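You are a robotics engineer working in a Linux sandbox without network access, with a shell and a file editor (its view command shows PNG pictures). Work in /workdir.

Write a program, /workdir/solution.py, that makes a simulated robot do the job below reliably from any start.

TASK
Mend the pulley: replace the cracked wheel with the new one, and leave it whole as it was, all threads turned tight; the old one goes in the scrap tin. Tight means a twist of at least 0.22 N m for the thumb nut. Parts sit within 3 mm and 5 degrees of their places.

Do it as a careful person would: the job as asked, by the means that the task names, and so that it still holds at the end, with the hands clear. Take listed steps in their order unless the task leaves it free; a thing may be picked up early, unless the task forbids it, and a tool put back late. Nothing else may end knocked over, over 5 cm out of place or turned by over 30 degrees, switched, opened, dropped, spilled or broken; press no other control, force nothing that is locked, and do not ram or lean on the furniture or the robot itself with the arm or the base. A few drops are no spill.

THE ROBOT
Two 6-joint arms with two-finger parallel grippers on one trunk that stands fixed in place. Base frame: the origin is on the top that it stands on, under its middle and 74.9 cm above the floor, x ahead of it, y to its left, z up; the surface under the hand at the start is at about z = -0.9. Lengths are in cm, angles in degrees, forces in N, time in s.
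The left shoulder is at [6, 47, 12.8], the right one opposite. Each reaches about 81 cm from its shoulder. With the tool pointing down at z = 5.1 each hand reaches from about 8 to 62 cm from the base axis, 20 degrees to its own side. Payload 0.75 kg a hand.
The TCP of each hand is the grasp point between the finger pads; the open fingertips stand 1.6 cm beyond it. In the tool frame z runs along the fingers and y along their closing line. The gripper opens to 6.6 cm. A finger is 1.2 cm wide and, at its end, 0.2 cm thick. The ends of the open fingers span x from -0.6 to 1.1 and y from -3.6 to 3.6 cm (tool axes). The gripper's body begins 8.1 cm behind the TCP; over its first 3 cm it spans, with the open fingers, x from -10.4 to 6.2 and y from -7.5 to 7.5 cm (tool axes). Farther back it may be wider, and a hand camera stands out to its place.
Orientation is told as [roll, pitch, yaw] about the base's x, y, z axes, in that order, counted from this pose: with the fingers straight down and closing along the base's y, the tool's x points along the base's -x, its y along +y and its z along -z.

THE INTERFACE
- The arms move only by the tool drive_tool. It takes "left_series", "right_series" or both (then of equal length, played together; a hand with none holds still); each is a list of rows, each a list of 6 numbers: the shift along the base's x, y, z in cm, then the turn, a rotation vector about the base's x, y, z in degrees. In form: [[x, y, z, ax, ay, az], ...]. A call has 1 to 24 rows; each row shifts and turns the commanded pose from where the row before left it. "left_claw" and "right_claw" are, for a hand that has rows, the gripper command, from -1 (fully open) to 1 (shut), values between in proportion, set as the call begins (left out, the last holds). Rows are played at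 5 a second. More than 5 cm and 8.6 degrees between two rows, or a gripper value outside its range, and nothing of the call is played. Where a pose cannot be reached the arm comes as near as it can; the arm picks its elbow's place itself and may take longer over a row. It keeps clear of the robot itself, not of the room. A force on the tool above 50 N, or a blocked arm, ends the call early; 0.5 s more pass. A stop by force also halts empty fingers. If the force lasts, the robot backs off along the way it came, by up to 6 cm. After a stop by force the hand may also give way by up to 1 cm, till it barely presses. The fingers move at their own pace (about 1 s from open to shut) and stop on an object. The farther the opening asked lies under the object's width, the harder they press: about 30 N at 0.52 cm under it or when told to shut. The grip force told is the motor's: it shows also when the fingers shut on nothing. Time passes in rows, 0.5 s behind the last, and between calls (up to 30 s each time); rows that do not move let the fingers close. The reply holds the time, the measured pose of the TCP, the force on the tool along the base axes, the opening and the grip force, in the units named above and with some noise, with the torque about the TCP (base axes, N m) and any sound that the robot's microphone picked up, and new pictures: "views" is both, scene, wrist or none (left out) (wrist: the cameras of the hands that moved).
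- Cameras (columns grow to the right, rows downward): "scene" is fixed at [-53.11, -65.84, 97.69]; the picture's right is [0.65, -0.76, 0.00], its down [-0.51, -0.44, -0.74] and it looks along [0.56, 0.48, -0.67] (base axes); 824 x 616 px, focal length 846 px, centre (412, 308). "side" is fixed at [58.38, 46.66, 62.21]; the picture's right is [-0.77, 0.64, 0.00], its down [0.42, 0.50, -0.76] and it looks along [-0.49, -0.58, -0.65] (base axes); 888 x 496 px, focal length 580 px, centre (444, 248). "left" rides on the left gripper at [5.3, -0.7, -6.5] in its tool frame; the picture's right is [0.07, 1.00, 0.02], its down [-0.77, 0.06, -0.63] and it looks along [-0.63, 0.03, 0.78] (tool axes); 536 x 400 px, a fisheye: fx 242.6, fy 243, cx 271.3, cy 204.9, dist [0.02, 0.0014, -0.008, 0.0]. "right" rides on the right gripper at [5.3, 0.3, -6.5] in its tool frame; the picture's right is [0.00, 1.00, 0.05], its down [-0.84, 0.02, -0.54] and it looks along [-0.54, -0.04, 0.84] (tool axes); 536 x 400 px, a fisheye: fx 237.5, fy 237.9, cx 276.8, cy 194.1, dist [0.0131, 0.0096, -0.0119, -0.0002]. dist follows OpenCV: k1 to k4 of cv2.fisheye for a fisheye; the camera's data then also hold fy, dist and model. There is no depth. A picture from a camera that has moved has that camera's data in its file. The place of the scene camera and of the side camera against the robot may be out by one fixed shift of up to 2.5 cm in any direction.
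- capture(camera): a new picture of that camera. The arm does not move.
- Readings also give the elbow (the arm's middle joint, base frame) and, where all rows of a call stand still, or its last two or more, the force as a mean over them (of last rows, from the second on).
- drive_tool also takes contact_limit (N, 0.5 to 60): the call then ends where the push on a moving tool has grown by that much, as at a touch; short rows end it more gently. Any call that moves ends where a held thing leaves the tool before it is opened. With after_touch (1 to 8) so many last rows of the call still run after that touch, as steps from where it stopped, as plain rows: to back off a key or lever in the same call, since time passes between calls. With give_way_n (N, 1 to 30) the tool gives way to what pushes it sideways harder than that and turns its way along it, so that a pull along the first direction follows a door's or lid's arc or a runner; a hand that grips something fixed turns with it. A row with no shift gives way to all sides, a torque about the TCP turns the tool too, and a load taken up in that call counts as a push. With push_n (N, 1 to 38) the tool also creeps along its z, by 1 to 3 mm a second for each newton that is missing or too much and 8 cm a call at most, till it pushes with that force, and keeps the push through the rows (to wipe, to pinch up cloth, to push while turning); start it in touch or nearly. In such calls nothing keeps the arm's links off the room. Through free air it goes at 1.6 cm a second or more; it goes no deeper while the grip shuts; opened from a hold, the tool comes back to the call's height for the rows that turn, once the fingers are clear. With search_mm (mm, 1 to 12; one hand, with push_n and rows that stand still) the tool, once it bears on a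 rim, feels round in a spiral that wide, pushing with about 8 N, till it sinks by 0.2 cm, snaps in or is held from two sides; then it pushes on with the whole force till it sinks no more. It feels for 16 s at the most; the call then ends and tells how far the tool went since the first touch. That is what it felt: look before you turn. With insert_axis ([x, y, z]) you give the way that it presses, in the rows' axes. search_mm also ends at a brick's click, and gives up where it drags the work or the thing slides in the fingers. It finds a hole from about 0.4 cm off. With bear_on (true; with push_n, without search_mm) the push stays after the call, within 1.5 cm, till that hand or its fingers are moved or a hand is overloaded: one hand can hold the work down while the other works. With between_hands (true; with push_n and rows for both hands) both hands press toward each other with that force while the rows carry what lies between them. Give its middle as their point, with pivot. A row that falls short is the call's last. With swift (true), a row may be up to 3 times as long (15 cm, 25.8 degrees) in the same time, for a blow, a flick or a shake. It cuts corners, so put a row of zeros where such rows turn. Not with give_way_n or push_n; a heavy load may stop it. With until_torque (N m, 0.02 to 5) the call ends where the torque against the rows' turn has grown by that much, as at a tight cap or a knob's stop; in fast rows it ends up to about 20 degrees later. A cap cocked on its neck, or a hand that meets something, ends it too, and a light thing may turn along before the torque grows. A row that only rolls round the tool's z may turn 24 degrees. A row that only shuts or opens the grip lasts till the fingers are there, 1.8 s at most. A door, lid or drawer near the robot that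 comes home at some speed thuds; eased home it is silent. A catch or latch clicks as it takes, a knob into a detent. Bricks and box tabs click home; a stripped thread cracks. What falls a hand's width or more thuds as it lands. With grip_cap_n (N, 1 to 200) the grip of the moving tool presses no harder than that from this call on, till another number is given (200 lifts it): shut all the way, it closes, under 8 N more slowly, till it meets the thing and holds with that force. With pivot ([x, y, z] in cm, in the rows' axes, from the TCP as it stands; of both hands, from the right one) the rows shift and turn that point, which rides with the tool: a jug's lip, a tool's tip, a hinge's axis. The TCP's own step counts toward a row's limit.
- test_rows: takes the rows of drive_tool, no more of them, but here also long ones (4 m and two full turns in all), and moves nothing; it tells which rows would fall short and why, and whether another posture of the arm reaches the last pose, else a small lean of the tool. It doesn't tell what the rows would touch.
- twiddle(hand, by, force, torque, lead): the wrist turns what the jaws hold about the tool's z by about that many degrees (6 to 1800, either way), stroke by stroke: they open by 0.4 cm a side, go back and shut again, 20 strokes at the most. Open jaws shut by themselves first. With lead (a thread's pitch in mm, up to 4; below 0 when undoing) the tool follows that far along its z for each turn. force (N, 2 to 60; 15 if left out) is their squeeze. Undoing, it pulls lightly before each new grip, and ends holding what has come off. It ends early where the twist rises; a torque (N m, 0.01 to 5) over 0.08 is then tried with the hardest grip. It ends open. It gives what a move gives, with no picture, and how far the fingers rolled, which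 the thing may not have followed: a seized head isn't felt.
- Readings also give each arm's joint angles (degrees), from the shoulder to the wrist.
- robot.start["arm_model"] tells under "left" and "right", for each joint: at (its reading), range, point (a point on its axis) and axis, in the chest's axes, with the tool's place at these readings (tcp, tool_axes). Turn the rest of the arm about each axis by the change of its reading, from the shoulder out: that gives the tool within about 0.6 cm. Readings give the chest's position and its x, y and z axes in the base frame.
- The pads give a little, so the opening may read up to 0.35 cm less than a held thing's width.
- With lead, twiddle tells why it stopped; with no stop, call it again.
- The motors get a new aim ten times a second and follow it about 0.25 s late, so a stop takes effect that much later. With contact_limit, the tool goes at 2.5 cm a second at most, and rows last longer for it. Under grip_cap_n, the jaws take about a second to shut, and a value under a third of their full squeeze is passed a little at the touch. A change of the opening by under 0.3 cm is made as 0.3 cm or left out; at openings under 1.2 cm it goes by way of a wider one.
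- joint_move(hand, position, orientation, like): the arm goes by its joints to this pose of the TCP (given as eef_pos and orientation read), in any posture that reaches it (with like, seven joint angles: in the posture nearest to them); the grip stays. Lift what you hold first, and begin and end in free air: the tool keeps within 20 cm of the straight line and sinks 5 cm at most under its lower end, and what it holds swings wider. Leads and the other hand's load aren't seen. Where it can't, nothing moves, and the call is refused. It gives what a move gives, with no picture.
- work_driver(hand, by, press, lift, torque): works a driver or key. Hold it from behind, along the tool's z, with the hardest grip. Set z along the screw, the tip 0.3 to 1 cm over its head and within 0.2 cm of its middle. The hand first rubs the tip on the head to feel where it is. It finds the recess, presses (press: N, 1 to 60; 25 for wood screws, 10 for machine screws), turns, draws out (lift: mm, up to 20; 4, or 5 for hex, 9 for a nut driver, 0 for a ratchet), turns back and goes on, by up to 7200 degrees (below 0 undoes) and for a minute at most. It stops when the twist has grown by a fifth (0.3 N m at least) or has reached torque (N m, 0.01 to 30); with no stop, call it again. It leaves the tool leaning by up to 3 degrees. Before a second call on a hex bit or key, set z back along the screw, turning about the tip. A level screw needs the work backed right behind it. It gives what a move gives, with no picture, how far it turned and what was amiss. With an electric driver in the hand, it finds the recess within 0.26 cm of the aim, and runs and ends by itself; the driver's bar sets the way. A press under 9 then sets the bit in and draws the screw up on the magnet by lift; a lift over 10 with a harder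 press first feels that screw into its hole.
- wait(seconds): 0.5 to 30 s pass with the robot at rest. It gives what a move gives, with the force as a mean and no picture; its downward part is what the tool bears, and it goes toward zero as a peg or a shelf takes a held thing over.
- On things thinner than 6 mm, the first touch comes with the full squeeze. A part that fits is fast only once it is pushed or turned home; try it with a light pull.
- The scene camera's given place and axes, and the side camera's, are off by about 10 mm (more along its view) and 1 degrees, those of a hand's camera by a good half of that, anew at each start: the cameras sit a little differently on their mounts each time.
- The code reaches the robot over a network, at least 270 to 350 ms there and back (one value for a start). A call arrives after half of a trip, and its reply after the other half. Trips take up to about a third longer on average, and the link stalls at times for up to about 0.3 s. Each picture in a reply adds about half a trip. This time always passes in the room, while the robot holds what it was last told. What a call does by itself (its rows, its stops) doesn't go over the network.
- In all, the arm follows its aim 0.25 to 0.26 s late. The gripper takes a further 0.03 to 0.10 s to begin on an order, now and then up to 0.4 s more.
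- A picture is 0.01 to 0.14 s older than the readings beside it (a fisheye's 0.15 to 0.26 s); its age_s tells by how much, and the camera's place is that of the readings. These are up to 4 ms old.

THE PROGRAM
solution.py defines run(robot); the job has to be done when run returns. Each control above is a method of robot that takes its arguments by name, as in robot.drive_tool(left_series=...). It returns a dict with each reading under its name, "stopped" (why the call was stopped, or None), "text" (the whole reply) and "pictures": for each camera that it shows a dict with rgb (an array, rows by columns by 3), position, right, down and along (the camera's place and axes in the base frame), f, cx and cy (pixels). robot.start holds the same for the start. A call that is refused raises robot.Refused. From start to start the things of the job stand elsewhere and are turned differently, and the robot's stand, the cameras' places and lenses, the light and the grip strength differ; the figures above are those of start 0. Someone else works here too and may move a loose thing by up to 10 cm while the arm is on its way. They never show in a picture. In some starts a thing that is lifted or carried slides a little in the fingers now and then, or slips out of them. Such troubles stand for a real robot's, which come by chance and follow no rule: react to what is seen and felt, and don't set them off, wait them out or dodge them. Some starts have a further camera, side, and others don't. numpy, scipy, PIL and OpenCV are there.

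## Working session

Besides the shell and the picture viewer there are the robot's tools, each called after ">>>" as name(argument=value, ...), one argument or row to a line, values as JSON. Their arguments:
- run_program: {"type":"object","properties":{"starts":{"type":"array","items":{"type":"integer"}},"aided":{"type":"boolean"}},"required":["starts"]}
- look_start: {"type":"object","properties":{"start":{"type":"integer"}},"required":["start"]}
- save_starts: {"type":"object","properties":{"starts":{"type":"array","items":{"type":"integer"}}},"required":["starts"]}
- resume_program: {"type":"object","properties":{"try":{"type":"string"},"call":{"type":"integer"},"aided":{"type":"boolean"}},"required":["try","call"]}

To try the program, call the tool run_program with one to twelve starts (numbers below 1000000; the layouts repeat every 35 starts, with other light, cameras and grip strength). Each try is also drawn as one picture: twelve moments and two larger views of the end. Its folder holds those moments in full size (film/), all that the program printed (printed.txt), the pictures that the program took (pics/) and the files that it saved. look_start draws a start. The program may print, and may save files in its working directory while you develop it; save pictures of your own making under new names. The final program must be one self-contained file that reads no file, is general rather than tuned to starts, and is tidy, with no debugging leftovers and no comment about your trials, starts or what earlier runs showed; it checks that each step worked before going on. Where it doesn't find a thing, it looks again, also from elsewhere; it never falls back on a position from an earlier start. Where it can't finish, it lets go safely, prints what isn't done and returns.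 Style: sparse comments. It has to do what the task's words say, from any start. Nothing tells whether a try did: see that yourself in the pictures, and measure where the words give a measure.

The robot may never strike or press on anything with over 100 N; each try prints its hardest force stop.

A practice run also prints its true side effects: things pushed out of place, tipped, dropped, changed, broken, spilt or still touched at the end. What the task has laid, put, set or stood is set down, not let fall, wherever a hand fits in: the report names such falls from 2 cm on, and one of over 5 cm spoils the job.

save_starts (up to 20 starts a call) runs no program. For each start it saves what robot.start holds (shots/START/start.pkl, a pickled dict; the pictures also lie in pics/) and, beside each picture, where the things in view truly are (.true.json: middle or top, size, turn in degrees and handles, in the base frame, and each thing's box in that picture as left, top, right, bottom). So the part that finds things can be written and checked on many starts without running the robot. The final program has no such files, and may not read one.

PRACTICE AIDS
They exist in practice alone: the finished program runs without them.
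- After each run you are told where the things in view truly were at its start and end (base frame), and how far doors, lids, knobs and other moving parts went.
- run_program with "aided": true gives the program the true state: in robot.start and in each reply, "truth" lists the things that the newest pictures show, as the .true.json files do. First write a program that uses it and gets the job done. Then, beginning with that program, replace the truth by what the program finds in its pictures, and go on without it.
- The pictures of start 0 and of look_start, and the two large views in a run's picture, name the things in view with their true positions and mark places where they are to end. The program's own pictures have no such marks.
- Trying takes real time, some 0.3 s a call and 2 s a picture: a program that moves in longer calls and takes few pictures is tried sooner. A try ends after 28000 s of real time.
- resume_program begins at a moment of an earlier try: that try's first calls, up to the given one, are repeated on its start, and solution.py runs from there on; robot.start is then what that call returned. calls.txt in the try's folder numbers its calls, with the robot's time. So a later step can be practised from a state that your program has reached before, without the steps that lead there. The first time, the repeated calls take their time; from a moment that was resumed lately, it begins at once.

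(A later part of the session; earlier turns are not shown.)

```bash
cd /workdir && ls && wc -l src/*.py && cat src/10_geom.py src/20_vision.py
```

```text
dev
pics
runs
shots
solution.py
src
start0
  169 src/10_geom.py
  241 src/20_vision.py
   84 src/25_things.py
  213 src/30_arm.py
  138 src/40_bench.py
  736 src/50_job.py
 1581 total
"""Replace the cracked wheel of the airer pulley. Lengths in cm, angles in radians."""
import itertools
from functools import cached_property

import cv2
import numpy as np
from scipy.ndimage import distance_transform_edt, map_coordinates
from scipy.optimize import least_squares
from scipy.spatial.transform import Rotation

DEG = np.pi / 180
FULL_TURN = np.arange(0, 360, 5) * DEG
HALF_TURN = FULL_TURN[:36]
UP = np.array([0.0, 0.0, 1.0])
FINGERS_DOWN = np.diag([-1.0, 1.0, -1.0])


class Trouble(Exception):
    """A step did not work."""


# ---------------------------------------------------------------- geometry

def frame(position=(0, 0, 0), rotation=None):
    pose = np.eye(4)
    pose[:3, 3] = position
    if rotation is not None:
        pose[:3, :3] = rotation
    return pose


def turn(vector):
    return cv2.Rodrigues(np.array(vector, float))[0]


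def turn_of(rotation):
    return Rotation.from_matrix(rotation).as_rotvec()


def level(position, yaw=0.0):
    return frame(position, turn(UP * yaw))


def hand_down(position, yaw):
    return frame(position, turn(UP * yaw) @ FINGERS_DOWN)


def yaw_of(pose):
    return np.arctan2(-pose[0, 1], pose[1, 1])


def inverse(pose):
    return frame(-pose[:3, 3] @ pose[:3, :3], pose[:3, :3].T)


def carry(pose, points):
    return np.asarray(points, float) @ pose[:3, :3].T + pose[:3, 3]


def nudged(pose, change):
    """The pose shifted by change[:3] and turned on the spot by change[3:]."""
    rotation = turn(change[3:6]) if len(change) > 3 else np.eye(3)
    return frame(pose[:3, 3] + change[:3], rotation @ pose[:3, :3])


def spread_of(cm, degrees):
    return np.r_[np.broadcast_to(cm, 3), np.broadcast_to(degrees, 3) * DEG]


def gap(pose, origin):
    return np.r_[pose[:3, 3] - origin[:3, 3], turn_of(pose[:3, :3] @ origin[:3, :3].T)]


def wrap(angle, period=2 * np.pi):
    return (angle + period / 2) % period - period / 2


def same_way(yaw, pose):
    """The yaw or its opposite, whichever is nearer to that of the pose, if there is one."""
    return yaw if pose is None else yaw_of(pose) + wrap(yaw - yaw_of(pose), np.pi)


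def norm(vectors):
    return np.linalg.norm(vectors, axis=-1)


def at_height(xy, z):
    xy = np.asarray(xy, float)
    return np.concatenate([xy, np.broadcast_to(z, xy.shape[:-1])[..., None]], -1)


class Prism:
    """An upright box with rounded corners; a disc is the fully rounded case."""

    def __init__(self, half, radius, low, high, centre=(0, 0)):
        self.half, self.centre = np.array(half, float), np.array(centre, float)
        self.radius, self.low, self.high = radius, low, high

    def moved(self, xy, z):
        return Prism(self.half, self.radius, self.low + z, self.high + z, self.centre + xy)

    def distance(self, xy):
        d = np.abs(xy - self.centre) - self.half + self.radius
        return norm(np.maximum(d, 0)) + np.minimum(d.max(-1), 0) - self.radius

    def outline(self, count):
        """Evenly spread rim points and their outward normals."""
        core, arc = self.half - self.radius, self.radius * np.pi / 2
        ends = np.cumsum(np.array([0, arc, 2 * core[0], arc, 2 * core[1], arc, 2 * core[0], arc, 2 * core[1]]) + 1e-9)
        way = (np.arange(count) + 0.5) / count * ends[-1]
        angle = np.interp(way, ends, np.array([0, 1, 1, 2, 2, 3, 3, 4, 4]) * np.pi / 2)
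        x = np.interp(way, ends, [1, 1, -1, -1, -1, -1, 1, 1, 1])
        y = np.interp(way, ends, [1, 1, 1, 1, -1, -1, -1, -1, 1])
        normals = np.c_[np.cos(angle), np.sin(angle)]
        return self.centre + np.c_[x, y] * core + self.radius * normals, normals

    def hides(self, points, eye, margin=0.25):
        hidden = np.zeros(len(points), bool)
        for z in np.linspace(self.low, self.high, 4):
            part = (z - points[:, 2]) / (eye[2] - points[:, 2])
            crossing = points[:, :2] + part[:, None] * (eye[:2] - points[:, :2])
            hidden |= (part > 0) & (part < 1) & (self.distance(crossing) < margin)
        return hidden


def disc(radius, low, high, centre=(0, 0)):
    return Prism((radius, radius), radius, low, high, centre)


class Shot:
    """A picture and the pose of its camera."""

    def __init__(self, picture, pose=None):
        self.rgb = picture["rgb"].astype(np.float32)
        self.focal = np.array([picture["f"], picture.get("fy", picture["f"])])
        self.centre = np.array([picture["cx"], picture["cy"]])
        self.dist = picture["dist"] if picture.get("model") == "fisheye" else None
        axes = np.array([picture["right"], picture["down"], picture["along"]]).T
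        self.pose = frame(picture["position"], Rotation.from_matrix(axes).as_matrix()) if pose is None else pose
        self.clear = np.ones(self.rgb.shape[:2], np.float32)

    @cached_property
    def layers(self):
        return colour_layers(self)

    def pixels(self, points, pose=None):
        p = carry(inverse(self.pose if pose is None else pose), points)
        if self.dist is None:
            scale = 1 / np.maximum(p[..., 2], 1e-3)
        else:
            radius = np.hypot(p[..., 0], p[..., 1]) + 1e-9
            angle = np.arctan2(radius, p[..., 2])
            scale = angle * np.polyval([*self.dist[::-1], 1], np.minimum(angle, 1.4) ** 2) / radius
        return self.centre + self.focal * p[..., :2] * scale[..., None]

    def mask(self, polygon, margin=7):
        polygon = polygon.round().astype(np.int32)
        cv2.fillPoly(self.clear, [polygon], 0)
        cv2.polylines(self.clear, [polygon], True, 0, 2 * margin)

    def mask_round(self, points):
        self.mask(cv2.convexHull(self.pixels(points).astype(np.float32))[:, 0])


def sample(image, pixels):
    grid = np.clip(pixels, -9, 9999).astype(np.float32)
    if grid.ndim == 2:
        return cv2.remap(image, grid[None], None, cv2.INTER_LINEAR)[0]
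    return cv2.remap(image, grid, None, cv2.INTER_LINEAR)


# ---------------------------------------------------------------- shapes
# All at scale 1. The pulley stands on the table with x along its board; a part has its foot at z = 0.

WARM = np.array([1.0, 0.0, -1.0])
BRIGHT = np.array([0.35, 0.45, 0.2])
RED = np.array([1.0, 0.0, -0.3])
COOL = np.array([0.0, 0.7, 0.3])
PALE = np.array([0.5, 0.0, 0.5])
YELLOW = np.array([0.5, 0.5, -1.0])
BLUE = np.array([0.0, 0.0, 1.0])
NOT_TABLE = np.array([1.5, -1.5, 0.0])

STUDS = np.array([[-4.4, 0.0], [4.4, 0.0]])
STUD_TOP = 7.82
PITCH = 0.125
THREAD = 0.78
BOARD = Prism((12.96, 5.48), 0.15, 0.0, 2.9)
PLATE = Prism((9.73, 2.37), 1.3, 3.15, 3.65)
POSTS = [disc(0.5, 3.5, STUD_TOP, stud) for stud in STUDS]
BOARD_RIMS = ([(BOARD, WARM, 140), (PLATE, -RED, 110)]
              + [(disc(0.51, 2.9, 3.4, (x, y)), -WARM, 12) for x in (-11.43, 11.43) for y in (-3.83, 3.83)]
              + [(disc(0.32, 3.65, 3.9, (x, 0)), BRIGHT, 10) for x in (-8.6, 8.6)])

# One finger in tool axes, y counted outward from its pad: ridge, tip and far edge.
FINGER = np.array([[1.6, 2.1, -2.4], [0.83, 0.2, 1.6], [0.83, 0.0, 1.6], [-0.15, 0.0, 1.6], [-2.54, 0.68, -5.0]])
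TIP = 1.6
FULL_OPENING = 6.6


def finger_points(points, opening, side):
    return (points + [0, opening / 2, 0]) * [1, side, 1]


def mask_fingers(shot, mount, opening):
    rows, columns = shot.clear.shape
    v, u = np.mgrid[:rows, :columns]
    shot.clear[np.hypot(u - shot.centre[0], v - shot.centre[1]) > min(1.06 * shot.focal[0], 250)] = 0
    line = np.concatenate([np.linspace(a, b, 5) for a, b in zip(FINGER[:-1], FINGER[1:])])
    line = np.r_[[[3.3, 8.0, -3.0], [3.0, 3.0, -3.0]], line, [[-1.2, 0.0, -9.0]]]
    for side in (1, -1):
        edge = shot.pixels(finger_points(line, opening, side), mount)
        shot.mask(np.r_[edge, [[edge[-1, 0], rows + 50], [columns / 2 + side * columns, rows + 50]]])


# ---------------------------------------------------------------- edge fitting

class Edges:
    """Model points matched with the picture's edges, where a colour channel falls outward."""

    def __init__(self, shot, view, points, along, outward, channels, reach, weights=1.0):
        at = shot.pixels(points, view)
        tangents = shot.pixels(points + 0.02 * along, view) - at
        normals = tangents[:, ::-1] * [1, -1] / (norm(tangents)[:, None] + 1e-9)
        normals *= np.sign(np.sum(normals * (shot.pixels(points + 0.02 * outward, view) - at), 1))[:, None]
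        steps = np.arange(-reach - 3, reach + 3.1, 0.5)
        profile = np.einsum("nsc,nc->ns", sample(shot.rgb, at[:, None] + steps[:, None] * normals[:, None]), channels)
        fall = profile[:, :-4] - profile[:, 4:]
        steps = steps[2:-2]
        peak = 4 + np.argmax((fall * (1 - 0.4 * np.abs(steps) / reach))[:, 4:-4], 1)
        window = peak[:, None] + np.arange(-4, 5)
        near = np.take_along_axis(fall, window, 1)
        strength = near[:, 4]
        mass = np.maximum(near - 0.5 * strength[:, None], 0) + 1e-6
        found = at + normals * (np.sum(mass * steps[window], 1) / mass.sum(1))[:, None]
        inside = np.all((at > 4) & (at < np.array(shot.clear.shape[::-1]) - 5), 1)
        visible = inside & (sample(shot.clear, at) > 0.99)
        keep = visible & (strength > 5)
        self.shot, self.expected = shot, int(visible.sum())
        self.points, self.found, self.normals = points[keep], found[keep], normals[keep]
        self.weights = (weights * np.clip(strength / 25, 0.3, 1))[keep]

    def misses(self, view):
        return np.sum((self.shot.pixels(self.points, view) - self.found) * self.normals, 1)

    def residuals(self, view, scale):
        r = self.misses(view) / scale
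        return self.weights * r / (1 + r * r) ** 0.4

    def agreement(self, view):
        return np.sum(np.abs(self.misses(view)) < 1.2) / max(self.expected, 15)


def rim_edges(shot, view, rims, solids, reach):
    """Edges along the silhouettes of rims, a list of (prism, channel, number of points)."""
    eye, rows = view[:3, 3], []
    for prism, channel, count in rims:
        xy, normals = prism.outline(count)
        facing = np.sum((eye[:2] - xy) * normals, 1) > 0
        points = at_height(xy, np.where(facing, prism.low, prism.high))
        seen = np.ones(count, bool)
        for solid in solids:
            if solid.low > prism.low:
                seen &= ~solid.hides(points, eye)
        weights = np.where(facing & (prism.high - prism.low > 0.8), 0.3, 1.0)
        rows.append(np.c_[points, at_height(normals, 0), np.tile(channel, (count, 1)), weights][seen])
    rows = np.concatenate(rows)
    return Edges(shot, view, rows[:, :3], np.cross(UP, rows[:, 3:6]), rows[:, 3:6], rows[:, 6:9], reach, rows[:, 9])


def fit(edges_at, view_of, spread, reaches=(12, 8, 5, 3, 2)):
    """Find the parameters, near zero by spread, at which view_of puts the model on its edges."""
    x = np.zeros(len(spread))
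    for reach in reaches:
        edges = edges_at(view_of(x * spread), reach)
        x = least_squares(lambda y: np.r_[edges.residuals(view_of(y * spread), reach / 4), y], x,
                          method="lm", xtol=1e-3, ftol=1e-3).x
    return x * spread, edges.agreement(view_of(x * spread))


def view_from(camera, pose, scale):
    """The camera's pose in the frame and the units of a model."""
    view = inverse(pose) @ camera
    view[:3, 3] /= scale
    return view


def fit_pose(shot, guesses, scale, rims, spread, solids=()):
    """The pose, near one of the guesses, that best puts the rims on the picture, and how well they agree."""
    results = []
    for guess in guesses:
        change, agreement = fit(lambda view, reach: rim_edges(shot, view, rims, solids, reach),
                                lambda x: view_from(shot.pose, nudged(guess, x), scale), spread)
        results.append((nudged(guess, change), agreement))
        if agreement > 0.8:
            break
    return max(results, key=lambda result: result[1])


def fit_mount(shot, mount):
    """Where a hand's camera sits, by the outline of the open fingers in its picture."""
    rows = []
    for side in (1, -1):
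        finger = finger_points(FINGER, FULL_OPENING, side)
        for corner, parts, outward in ((0, (0.45, 0.95, 10), (1, 0, 0)), (2, (0.2, 0.8, 6), (0, 0, 1)),
                                       (3, (0.04, 0.6, 14), (-1, 0, 0))):
            along = finger[corner + 1] - finger[corner]
            rows += [(finger[corner] + part * along, along, outward, -BRIGHT) for part in np.linspace(*parts)]
    outline = np.moveaxis(np.array(rows), 1, 0)
    results = []
    for x, y in itertools.product(np.linspace(-1.4, 1.4, 5), repeat=2):
        guess = nudged(mount, [x, y, 0])
        change, agreement = fit(lambda view, reach: Edges(shot, view, *outline, reach),
                                lambda step: nudged(guess, step), spread_of(0.6, 0.5), (16, 9, 5, 3, 2))
        results.append((nudged(guess, change), agreement))
    return max(results, key=lambda result: result[1])


# ---------------------------------------------------------------- search on the table

class Grid:
    """A level map of the table."""

    def __init__(self, x_range, y_range, cell):
        self.cell = cell
        self.xy = np.stack(np.meshgrid(np.arange(*x_range, cell), np.arange(*y_range, cell)), -1)

    @classmethod
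    def around(cls, position, half, cell):
        return cls(*((middle - half, middle + half) for middle in position[:2]), cell)

    def view(self, shot, layer, z):
        pixels = shot.pixels(at_height(self.xy, z))
        return sample(layer * shot.clear, pixels)

    def mean_over(self, image, offsets, yaw):
        cells = np.round(offsets @ turn(UP * yaw)[:2, :2].T / self.cell).astype(int)
        size = np.abs(cells).max()
        kernel = np.zeros((2 * size + 1, 2 * size + 1), np.float32)
        np.add.at(kernel, (cells[:, 1] + size, cells[:, 0] + size), 1 / len(cells))
        return cv2.filter2D(image, -1, kernel, borderType=cv2.BORDER_CONSTANT)

    def lookup(self, image, xy):
        return sample(image, (np.asarray(xy) - self.xy[0, 0]) / self.cell)


def ramp(value, no, yes):
    return np.clip((value - no) / (yes - no), 0, 1)


def colour_layers(shot):
    """How much each pixel looks like each material, from -1 to 1, judged against the table's colour."""
    log = np.log(cv2.GaussianBlur(shot.rgb, (0, 0), 0.8) + 8)
    tones = np.dstack([log[..., 1], log[..., 0] - log[..., 1], log[..., 1] - log[..., 2]])
    pixels = shot.pixels(at_height(Grid((0, 34), (-34, 34), 0.7).xy, -0.5))
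    seen = sample(tones, pixels)[sample(shot.clear, pixels) > 0.99]
    if len(seen) < 50:
        seen = tones[shot.clear > 0]
    table = np.median(seen[seen[:, 1] < np.percentile(seen[:, 1], 12) + 0.05], 0)
    light, red, yellow = np.moveaxis(tones - table, -1, 0)
    foreign = ramp(red, 0.05, 0.11)
    ridges = cv2.dilate(cv2.morphologyEx(log[..., 0], cv2.MORPH_TOPHAT, np.ones((9, 9))), np.ones((5, 5)))
    grey = foreign * ramp(yellow, 0.38, 0.24) * ramp(red, 0.44, 0.36)
    layers = {
        "table": (1 - foreign) * ramp(yellow, 0.35, 0.2),
        "wood": ramp(red, 0.22, 0.34) * ramp(yellow, 0.05, 0.18),
        "brass": foreign * ramp(yellow, 0.3, 0.9),
        "dark": grey * ramp(light, 0.0, -0.25),
        "white": grey * ramp(light, -0.1, 0.15),
        "steel": grey * ramp(light, -0.55, -0.25),
        "glint": ramp(ridges, 0.08, 0.25),
    }
    return {name: (2 * layer - 1).astype(np.float32) for name, layer in layers.items()}


def ring(half, radius, count):
    return Prism(np.broadcast_to(half, 2), radius, 0, 0).outline(count)[0]


def match(shot, grid, pattern, table_z, scale, yaws):
    """Score a pattern, a list of (layer, heights, offsets, weight), over the grid: best score and its yaw."""
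    maps = [np.max([grid.view(shot, shot.layers[name], table_z + z * scale) for z in heights], 0)
            for name, heights, _, _ in pattern]
    scores = np.array([sum(weight * grid.mean_over(image, offsets * scale, yaw)
                           for image, (_, _, offsets, weight) in zip(maps, pattern)) for yaw in yaws])
    return scores.max(0) / sum(abs(row[3]) for row in pattern), np.asarray(yaws)[scores.argmax(0)]


def best(grid, scores, yaws):
    cell = np.unravel_index(np.argmax(cv2.GaussianBlur(scores, (0, 0), 0.7)), scores.shape)
    return scores[cell], grid.xy[cell], yaws[cell]


def rim_pattern(layer, *shapes):
    """The pattern of a flat thing that stands on its rim, with its foot toward +y."""
    (length, radius), middle = shapes[0].half, shapes[0].high / 2
    rows = [("table", [0, radius, 2 * radius], ring((length + 0.5, middle + 0.35), 0.6, 40), 1.0)]
    for z in np.linspace(0.2, 2 * radius - 0.2, 5):
        faces = [(x, middle - side) for shape in shapes for side in (shape.low + 0.1, shape.high - 0.1)
                 for x in np.linspace(-length, length, 25) if shape.distance(np.array([x, z - radius])) < -0.05]
        rows.append((layer, [z], np.array(faces), 0.2))
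    return rows


PULLEY_PATTERN = [
    ("wood", [2.9], np.r_[ring((12.0, 4.6), 0.3, 40), ring((10.6, 3.4), 1.0, 30)], 1.0),
    ("table", [0.0, 2.9], ring((13.4, 5.9), 0.5, 50), 1.0),
    ("dark", [6.6], ring((2.2, 1.0), 0.5, 14), 0.5),
    ("brass", [8.2], np.concatenate([ring(1.0, 1.0, 8) + stud for stud in STUDS]), 0.8),
]
```

```bash
cd /workdir && cat src/25_things.py src/30_arm.py
```

```text
# ---------------------------------------------------------------- the loose things

class Thing:
    """A loose thing. Its kind gives its shape and looks, and where the fingers take it."""

    oblong, standing = False, None
    tips = 0.2  # the fingertips' height over its foot
    grip_x = 0.3  # where its middle lies in the hand

    def __init__(self, scale, seat=None):
        self.scale, self.seat, self.seat_yaw = scale, seat, 0.0
        self.pose = None
        self.seated = self.threaded = self.home = self.upside_down = self.on_rim = False

    @property
    def position(self):
        return self.pose[:3, 3]

    @property
    def width(self):
        return 2 * self.body.half[1] * self.scale

    def corners(self, count=16):
        rim = self.body.outline(count)[0]
        return np.r_[at_height(rim, 0), at_height(rim, self.body.high)] * self.scale


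class Nut(Thing):
    name, seat_height, tips, grip_x = "thumb nut", 6.6, 0.55, 0.08
    body = disc(1.5, 0, 1.6)
    drag = 0.15  # N m, read at the wrist while it runs free
    pattern = [("brass", [1.6], ring(1.0, 1.0, 12), 1.0), ("table", [0, 1.6], ring(2.2, 2.2, 16), 0.5),
               ("brass", [1.6], ring(2.2, 2.2, 16), -0.5)]
    standing = rim_pattern("brass", disc(1.5, 0.6, 1.6), disc(0.8, 0, 0.6))

    @property
    def rims(self):
        """Its knurl lies over a collar. Between the fingers its sides look dark, and so narrower."""
        half, knurl = (1.51, 1.45) if self.pose is None else (1.49, 1.49), 1.05 if self.upside_down else 1.47
        return [(Prism(half, half[1], knurl, knurl), WARM, 36), (disc(0.42, 1.6, 1.6), -WARM, 24)]


class Strap(Thing):
    name, seat_height, oblong = "strap", 5.6, True
    body = Prism((6.6, 1.58), 0.1, 0, 1.0)
    pattern = [("dark", [1.0], ring((5.9, 1.0), 0.3, 30), 1.0), ("table", [0, 1.0], ring((7.3, 2.3), 0.3, 40), 1.0)]
    standing = rim_pattern("dark", body)

    @property
    def rims(self):
        """Its holes look dark, but in the hand the camera sees through the nearer one."""
        holes = [(disc(0.47, 1.0, 1.0, stud), -BRIGHT, 16) for stud in STUDS]
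        if self.pose is None:
            return [(self.body, -COOL, 90), (disc(0.47, 1.0, 0.0, STUDS[0]), COOL, 24), holes[1]]
        return [(self.body, -RED, 90)] if self.seated else [(self.body, NOT_TABLE, 90), *holes]


class Wheel(Thing):
    name, seat_height = "new wheel", 3.9
    body = disc(2.8, 0, 1.5)
    rims = [(body, PALE, 48), (disc(0.95, 1.5, 1.5), -BLUE, 24)]
    face = np.r_[ring(1.6, 1.6, 10), ring(2.3, 2.3, 16)]
    pattern = [("white", [1.5], face, 1.0), ("white", [1.5], ring(0.5, 0.5, 6), -0.4),
               ("table", [0, 1.5], ring(3.5, 3.5, 24), 1.0), ("white", [1.5], ring(3.8, 3.8, 24), -0.3)]
    standing = rim_pattern("white", body)


class CrackedWheel(Wheel):
    name = "cracked wheel"
    rims = [(Wheel.body, WARM, 48), (disc(0.95, 1.5, 1.5), YELLOW, 24)]
    pattern = [("wood", [1.5], Wheel.face, 1.0), ("table", [0, 1.5], ring(3.5, 3.5, 24), 0.5),
               ("wood", [1.5], ring(3.8, 3.8, 24), -0.5)]
    standing = rim_pattern("wood", Wheel.body)


class Tin(Thing):
    name, oblong, floor = "scrap tin", True, 0.3
    body = Prism((6.25, 4.8), 1.2, 0, 2.7)
    rims = [(Prism((6.25, 4.8), 1.2, 2.7, 2.7), RED, 80)]
    pattern = [("steel", [0.3, 2.7], ring((5.3, 3.9), 1.0, 36), 1.0), ("table", [2.7], ring((5.7, 4.2), 1.0, 36), -0.5),
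               ("glint", [2.7], ring((6.1, 4.65), 1.2, 60), 1.0),
               ("table", [0, 2.7], ring((7.1, 5.6), 1.2, 44), 1.0), ("steel", [2.7], ring((7.3, 5.8), 1.2, 44), -0.5)]


# ---------------------------------------------------------------- the arms

JOINTS = [0, 1, 3, 4, 5, 6]
SLACK = np.array([0.22, 0.65, 0.45, 0.0, 0.15, 0.2]) * DEG  # how far friction holds a joint short of its aim
SAG = np.array([0.0, -1.05, -0.6, 0.0, 0.0, 0.0]) * DEG  # how far a joint's aim lies over where it comes to rest
MAX_ROLL = 162 * DEG
MAX_REACH = 54.8
MIN_REACH = 20.0  # nearer than this, the hand has to slant to keep off the arm's own base
PINCH = np.array([0.25, 0.0, 1.0])  # the middle of the pads' ends, in tool axes


def leaning(angle):
    rotation = turn([0, angle, 0])
    return frame(PINCH - rotation @ PINCH, rotation)


class Arm:
    """One arm, worked with its fingers down.

    The true joint angles are the motors' readings plus an offset that is found by sight.
    The roll is the hand's yaw, counted from the direction in which the arm points.
    The place is the TCP's position and the roll, as they would be without a lean.
    """

    def __init__(self, robot, side):
        self.robot, self.side, self.sign = robot, side, 1 if side == "left" else -1
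        model, chest = robot.start["arm_model"][side], UP * robot.start["chest position"][2]
        self.zero = np.radians(model["at"])[JOINTS]
        self.points = np.array(model["point"])[JOINTS] + chest
        axes = np.array(model["axis"])[JOINTS]
        self.axes = axes / norm(axes)[:, None]
        self.tool = frame(model["tcp"] + chest, Rotation.from_matrix(np.transpose(model["tool_axes"])).as_matrix())
        self.shoulder = self.points[1, :2]
        self.joints, self.offset, self.lean = self.zero, np.zeros(6), 0.0
        self.read(robot.start)
        self.aim, self.sag, self.lead = self.joints + SAG, SAG, np.zeros(6)
        self.place = np.r_[self.position, self.roll]
        self.mount = inverse(self.pose) @ Shot(robot.start["pictures"][side]).pose
        self.held = self.grasp = None

    def forward(self, joints):
        """The tool's pose and the Jacobian."""
        pose, axes, points = np.eye(4), [], []
        for axis, point, angle in zip(self.axes, self.points, joints - self.zero):
            axes.append(pose[:3, :3] @ axis)
            points.append(carry(pose, point))
            rotation = turn(axis * angle)
            pose = pose @ frame(point - rotation @ point, rotation)
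        pose = pose @ self.tool
        return pose, np.c_[np.cross(axes, pose[:3, 3] - points), axes].T

    def solve(self, goal, joints):
        for _ in range(25):
            pose, jacobian = self.forward(joints)
            step = np.linalg.solve(jacobian, gap(goal, pose))
            joints = joints + step / max(1, np.abs(step).max() / 0.3)
            if np.abs(step).max() < 1e-4:
                return joints
        raise Trouble(f"the {self.side} arm cannot reach there")

    def read(self, reply):
        self.reply = reply
        rotation = Rotation.from_euler("xyz", self.reading("orientation"), degrees=True).as_matrix()
        self.joints = self.solve(frame(self.reading("eef_pos"), rotation @ FINGERS_DOWN),
                                 np.radians(self.reading("joint angles"))[JOINTS])

    def reading(self, name):
        return self.reply[f"{self.side}_{name}"]

    @property
    def opening(self):
        return self.reading("gripper_width")

    @property
    def pose(self):
        return self.forward(self.joints + self.offset)[0]

    @property
    def position(self):
        return (self.pose @ leaning(-self.lean))[:3, 3]

    @property
    def roll(self):
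        wrist = self.sign * self.joints[5]
        return wrist + wrap(yaw_of(self.pose) - self.heading(self.position) - wrist)

    def heading(self, position):
        return np.arctan2(position[..., 1] - self.shoulder[1], position[..., 0] - self.shoulder[0])

    def stretch(self, position):
        return norm(position[..., :2] - self.shoulder)

    def joints_for(self, place):
        heading = self.heading(place)
        seed = np.r_[-self.sign * heading, self.joints[1:5], self.sign * place[3]]
        slant = 4.5 * DEG * np.clip(MIN_REACH - self.stretch(place), 0, 6)
        goal = nudged(hand_down(place[:3], heading + place[3]) @ leaning(self.lean),
                      [0, 0, 0, -slant * np.sin(heading), slant * np.cos(heading), 0])
        return self.solve(goal, seed) - self.offset

    def reaches(self, position):
        return self.stretch(position) < MAX_REACH

    def roll_for(self, position, yaw):
        return wrap(yaw - self.heading(position))

    def play(self, aims, opening=None, picture=False, **options):
        """Drive the motors through the aims. Tells whether until_torque ended the move."""
        if opening is not None:
            options[f"{self.side}_claw"] = float(np.clip(1 - 2 * opening / FULL_OPENING, -1, 1))
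        for first in range(0, len(aims), 24):
            part = aims[first:first + 24]
            poses = [self.forward(aim)[0] for aim in [self.aim, *part]]
            rows = np.array([gap(b, a) for a, b in zip(poses, poses[1:])]) / spread_of(1, 1)
            if picture and first + 24 >= len(aims):
                options["views"] = "wrist"
            self.read(self.robot.drive_tool(**{f"{self.side}_series": rows.tolist()}, **options,
                                            swift=bool(norm(rows[:, 3:]).max() > 8.5)))
            self.aim = part[-1]
            if self.reply["stopped"]:
                self.aim, self.lead = self.joints, np.zeros(6)
                if "until_torque" in options and "torque" in self.reply["stopped"]:
                    self.place[3] = self.roll
                    return True
                self.place = np.r_[self.position, self.roll]
                raise Trouble(self.reply["stopped"])
            if "out of reach" in self.reply["text"]:
                self.aim, self.place = self.joints + self.sag + self.lead * SLACK, np.r_[self.position, self.roll]
                raise Trouble(f"the {self.side} arm cannot reach there")
        return False

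    def anchor(self):
        """Make the commanded pose, which rows only ever shift, equal to the aim."""
        pose = self.forward(self.aim)[0]
        orientation = Rotation.from_matrix(pose[:3, :3] @ FINGERS_DOWN).as_euler("xyz", degrees=True)
        self.read(self.robot.joint_move(hand=self.side, position=pose[:3, 3].tolist(),
                                        orientation=orientation.tolist(), like=self.reading("joint angles")))

    def go(self, position, roll=None, lean=None, step=2.2, learn=0.9, **options):
        """Move in a straight line, leading each joint by its friction.

        learn is the part of the remaining error that later moves allow for; it is for free air only.
        """
        way = np.r_[position, self.place[3] if roll is None else roll] - self.place
        leans = [self.lean, self.lean if lean is None else lean]
        count = 1 + int(max(norm(way[:3]) / step, abs(way[3]) / (14 * DEG), np.ptp(leans) / (4 * DEG))
                        + min(norm(way[:3]), 1))
        goal, aims = self.joints_for(self.place), []
        for part in (1 - np.cos(np.linspace(0, np.pi, count + 1)[1:])) / 2:
            self.lean = np.interp(part, [0, 1], leans)
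            before, goal = goal, self.joints_for(self.place + part * way)
            self.lead = np.clip(self.lead + (goal - before) / (0.1 * DEG), -1, 1)
            aims.append(goal + self.sag + self.lead * SLACK)
        self.place = self.place + way
        self.play(aims, **options)
        jacobian = self.forward(goal)[1]
        error = jacobian @ (goal - self.joints)
        if norm(error[:3]) > 2.5 or norm(error[3:]) > 8 * DEG or learn and self.reading("force")[2] > 18:
            self.relax()
            raise Trouble(f"the {self.side} arm was held up on its way")
        self.sag = self.sag + learn * np.linalg.solve(jacobian, error * [1, 1, 1, 0.5, 0.5, 0.5])

    def above(self, position, height):
        """A point on a slanting approach, along which no joint has to turn back."""
        heading = self.heading(position)
        return position + height * np.array([-0.25 * np.sin(heading), 0.25 * np.cos(heading), 1])

    def creep(self, position):
        """Come down exactly onto a point in short steps, each correcting the last."""
        for height in (1.3, 0.9, 0.55, 0.25, 0.0):
            self.go(self.above(position, height), step=0.5, learn=0.6)

    def sink(self, z, push=5.0):
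        """Go straight down to a height, or until the hand bears on something. Returns the height reached."""
        limit = np.clip(self.reading("force")[2], 3, 6) + push
        while z + 0.1 < self.position[2] < self.place[2] + 1.0 and self.reading("force")[2] < limit:
            self.go(self.place[:3] - np.clip(self.place[2] - z, 0.1, 0.3) * UP, learn=0)
        return self.position[2]

    def recentre(self):
        """Go back to the place aimed at, if the free hand has drifted off it."""
        place = self.place
        if norm(self.position - place[:3]) > 0.25:
            self.place = np.r_[self.position, place[3]]
            self.sag = self.sag + 0.7 * (self.joints_for(place) - self.joints_for(self.place))
            self.go(place[:3], learn=0)

    def twist(self, angle, rise=0.0, rate=22 * DEG, **options):
        """Turn the wrist while the other joints rest, free to follow what is held."""
        start, self.lead = self.place, np.zeros(6)
        self.place = start + [0, 0, rise, angle]
        places = np.linspace(start, self.place, 2 + int(abs(angle) / rate))[1:]
        return self.play([self.joints_for(place) + self.sag for place in places], **options)

    def set_opening(self, opening):
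        self.twist(0, opening=opening)

    def relax(self):
        """Stay where the hand is, without pushing."""
        self.place, self.lead = np.r_[self.position, self.roll], np.zeros(6)
        count = 1 + int(np.abs(self.joints + self.sag - self.aim).max() / (2 * DEG))
        self.play(np.linspace(self.aim, self.joints + self.sag, count + 1)[1:])

    def look(self):
        self.play([self.aim] * 2, picture=True)
        return self.shot(self.reply["pictures"][self.side], self.joints, self.opening)

    def shot(self, picture, joints, opening=FULL_OPENING):
        shot = Shot(picture, self.forward(joints + self.offset)[0] @ self.mount)
        mask_fingers(shot, self.mount, opening)
        return shot
```

```bash
cd /workdir && cat src/40_bench.py
```

```text
# ---------------------------------------------------------------- the bench

TABLE = Grid((-14, 50), (-46, 46), 0.4)
FIXTURES = [disc(4.8, -2, 5.5), disc(3.6, 5.5, 11.5)] + [
    shape for y in (-47, 47) for shape in (Prism((16, 10.5), 0.5, -2, 1.5, (1, y)), disc(6.0, 0, 18, (6, y)))]
# Balls round the hand in tool axes: x, y, z, radius. Those of a finger count y from its pad.
HAND_BALLS = np.array([[5.3, 0, -7.3, 1.9], [3, 0, -11, 3.2], [0, 6, -9.8, 2.5], [0, -6, -9.8, 2.5],
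                       [-8.8, 0, -11.3, 3.9], [-3.5, 0, -11, 3.5], [0, 0, -20, 4.5]])
FINGER_BALLS = np.array([[0.3, 2.0, -4.5, 2.5], [0.3, 0.7, -1.0, 0.9], [0.3, 0.1, 1.1, 0.5]])


def solid_distance(prism, points):
    side = prism.distance(points[..., :2])
    over = np.maximum(points[..., 2] - prism.high, prism.low - points[..., 2])
    return np.hypot(np.maximum(side, 0), np.maximum(over, 0)) + np.minimum(np.maximum(side, over), 0)


class Bench:
    """What is known of the table: the pulley, the loose things and the free room."""

    def __init__(self):
        self.pose, self.scale, self.things = None, 1.0, []
        self.open_air = np.full((1, 1, 1), 30.0)

    @property
    def z(self):
        return self.pose[2, 3]

    def point(self, xy, z):
        return carry(self.pose, np.r_[xy, z] * self.scale)

    def seat_of(self, thing):
        return level(self.point(thing.seat, thing.seat_height), yaw_of(self.pose) + thing.seat_yaw)

    def model(self):
        """The rims and the solids of the pulley as far as it is put together."""
        rims, solids = list(BOARD_RIMS), [PLATE, *POSTS]
        for thing in self.things:
            if thing.seated:
                solids.append(thing.body.moved(thing.seat, thing.seat_height))
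                if isinstance(thing, Nut) and thing.home:
                    rims += [(rim.moved(thing.seat, thing.seat_height), *rest) for rim, *rest in thing.rims]
        return rims, solids

    def fit_pulley(self, shot, guesses, spread):
        rims, solids = self.model()
        return fit_pose(shot, guesses, self.scale, rims, spread, solids)

    def spot_pulley(self, shot):
        """Rough poses of the pulley in a picture."""
        grid, guesses = Grid((-4, 42), (-32, 32), 0.5), []
        for z in (-0.5, -2.0, 1.0):
            score, xy, yaw = best(grid, *match(shot, grid, PULLEY_PATTERN, z, self.scale, np.arange(0, 180, 4) * DEG))
            guesses.append((score, level([*xy, z], same_way(yaw, self.pose))))
        return [pose for _, pose in sorted(guesses, key=lambda guess: -guess[0])]

    def spot(self, shot, thing, grid=TABLE):
        """The best match for a thing that lies on the table or on something else: its score and rough pose."""
        ground, found = self.ground(grid.xy, thing), []
        for z in [self.z] if thing.oblong or thing.pose is None else np.unique(ground):
            pattern = [row for row in thing.pattern if z == self.z or row[0] != "table"]
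            scores, yaws = match(shot, grid, pattern, z, thing.scale, HALF_TURN if thing.oblong else [0])
            there = ground < z + 2.4 if thing.oblong else ground == z
            score, xy, yaw = best(grid, np.where(there, scores - 0.15 * (z > self.z), -1), yaws)
            found.append((score, level([*xy, z], same_way(yaw, thing.pose))))
        return max(found, key=lambda row: row[0])

    def spot_standing(self, shot, thing, grid):
        """The same for a thing that stands on its rim on the table."""
        for _ in range(2):
            score, xy, yaw = best(grid, *match(shot, grid, thing.standing, self.z, thing.scale, FULL_TURN))
            grid = Grid.around(xy, thing.body.half[0] + 2.5, 0.07)
        return score, level([*xy, self.z], yaw)

    def solids(self, ignored=None):
        """Each known solid on the table: its shape, pose and scale."""
        return [(shape, self.pose, self.scale) for shape in (BOARD, PLATE, *POSTS)] + [
            (thing.body, thing.pose, thing.scale) for thing in self.things
            if thing.pose is not None and thing is not ignored]

    def ground(self, xy, thing):
        """The height at which the thing would come to lie at each place."""
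        ground = np.full(xy.shape[:-1], self.z)
        for shape, pose, scale in self.solids(thing):
            top = pose[2, 3] + (Tin.floor if shape is Tin.body else shape.high * scale)
            inside = shape.distance(carry(inverse(pose), at_height(xy, top))[..., :2] / scale) < 0
            ground[inside] = np.maximum(ground[inside], top)
        return ground

    def map_table(self, shots):
        """Map whatever is neither bare table nor a known thing. It is taken to rise steeply, as the leaflet does."""
        free = np.max([TABLE.view(shot, shot.layers["table"], self.z) for shot in shots], 0) > 0.3
        ground = at_height(TABLE.xy, self.z + 0.5)
        free |= np.minimum(self.things_distance(ground), self.fixture_distance(ground) - 1) < 1.5
        free = cv2.morphologyEx(free.astype(np.uint8), cv2.MORPH_CLOSE, np.ones((5, 5), np.uint8))
        free = cv2.morphologyEx(free, cv2.MORPH_OPEN, np.ones((7, 7), np.uint8))
        centre, unknown = self.pose[:2, 3], 1 - free.astype(np.float32)
        rays = TABLE.xy[::2, ::2] - centre
        depth = norm(rays) * np.mean([TABLE.lookup(unknown, centre + part * rays) for part in np.linspace(0, 1, 99)], 0)
        heights = unknown[::2, ::2] * np.minimum(1 + 1.5 * depth, 29)
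        cell = 2 * TABLE.cell
        self.open_air = cell * distance_transform_edt(heights.T[..., None] <= np.arange(0, 48, cell))

    def fixture_distance(self, points):
        pole = np.hypot(points[..., 0] + 0.3 * (points[..., 2] - 8), points[..., 1]) - 2.3
        return np.min([pole] + [solid_distance(shape, points) for shape in FIXTURES], 0)

    def things_distance(self, points, ignored=None, hollow=False):
        distances = []
        for shape, pose, scale in self.solids(ignored):
            local = carry(inverse(pose), points) / scale
            if hollow and shape is Tin.body:
                wall = np.abs(shape.distance(local[..., :2]) + 0.3) - 0.3
                distances.append(np.hypot(np.maximum(wall, 0), np.maximum(local[..., 2] - shape.high, 0)))
            else:
                distances.append(solid_distance(shape, local) * scale)
        return np.min(distances, 0)

    def room(self, points, ignored=None):
        """The distance to the nearest obstacle."""
        cells = (points - at_height(TABLE.xy[0, 0], self.z)) / (2 * TABLE.cell)
        unknown = map_coordinates(self.open_air, np.moveaxis(cells, -1, 0), order=1, mode="nearest")
        return np.min([unknown, self.fixture_distance(points), self.things_distance(points, ignored, True)], 0)

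    def clearance(self, arm, places, opening, thing=None, lean=0.0):
        """The room round the hand, and round the thing in it, at each place (x, y, z, roll)."""
        fingers = FINGER_BALLS + [0, opening / 2, 0, 0]
        balls = np.r_[HAND_BALLS, fingers, fingers * [1, -1, 1, 1]]
        balls[:, :3] = carry(leaning(lean), balls[:, :3])
        if thing is not None:
            rim = thing.body.outline(14)[0] * thing.scale + [thing.grip_x, 0]
            balls = np.r_[balls, at_height(at_height(rim, TIP), 0)]
        yaw = (arm.heading(places) + places[:, 3])[:, None]
        x, y, z = -balls[:, 0], balls[:, 1], -balls[:, 2] + 0 * yaw
        offsets = np.stack([x * np.cos(yaw) - y * np.sin(yaw), x * np.sin(yaw) + y * np.cos(yaw), z], -1)
        return (self.room(places[:, None, :3] + offsets, thing) - balls[:, 3]).min(1)
```

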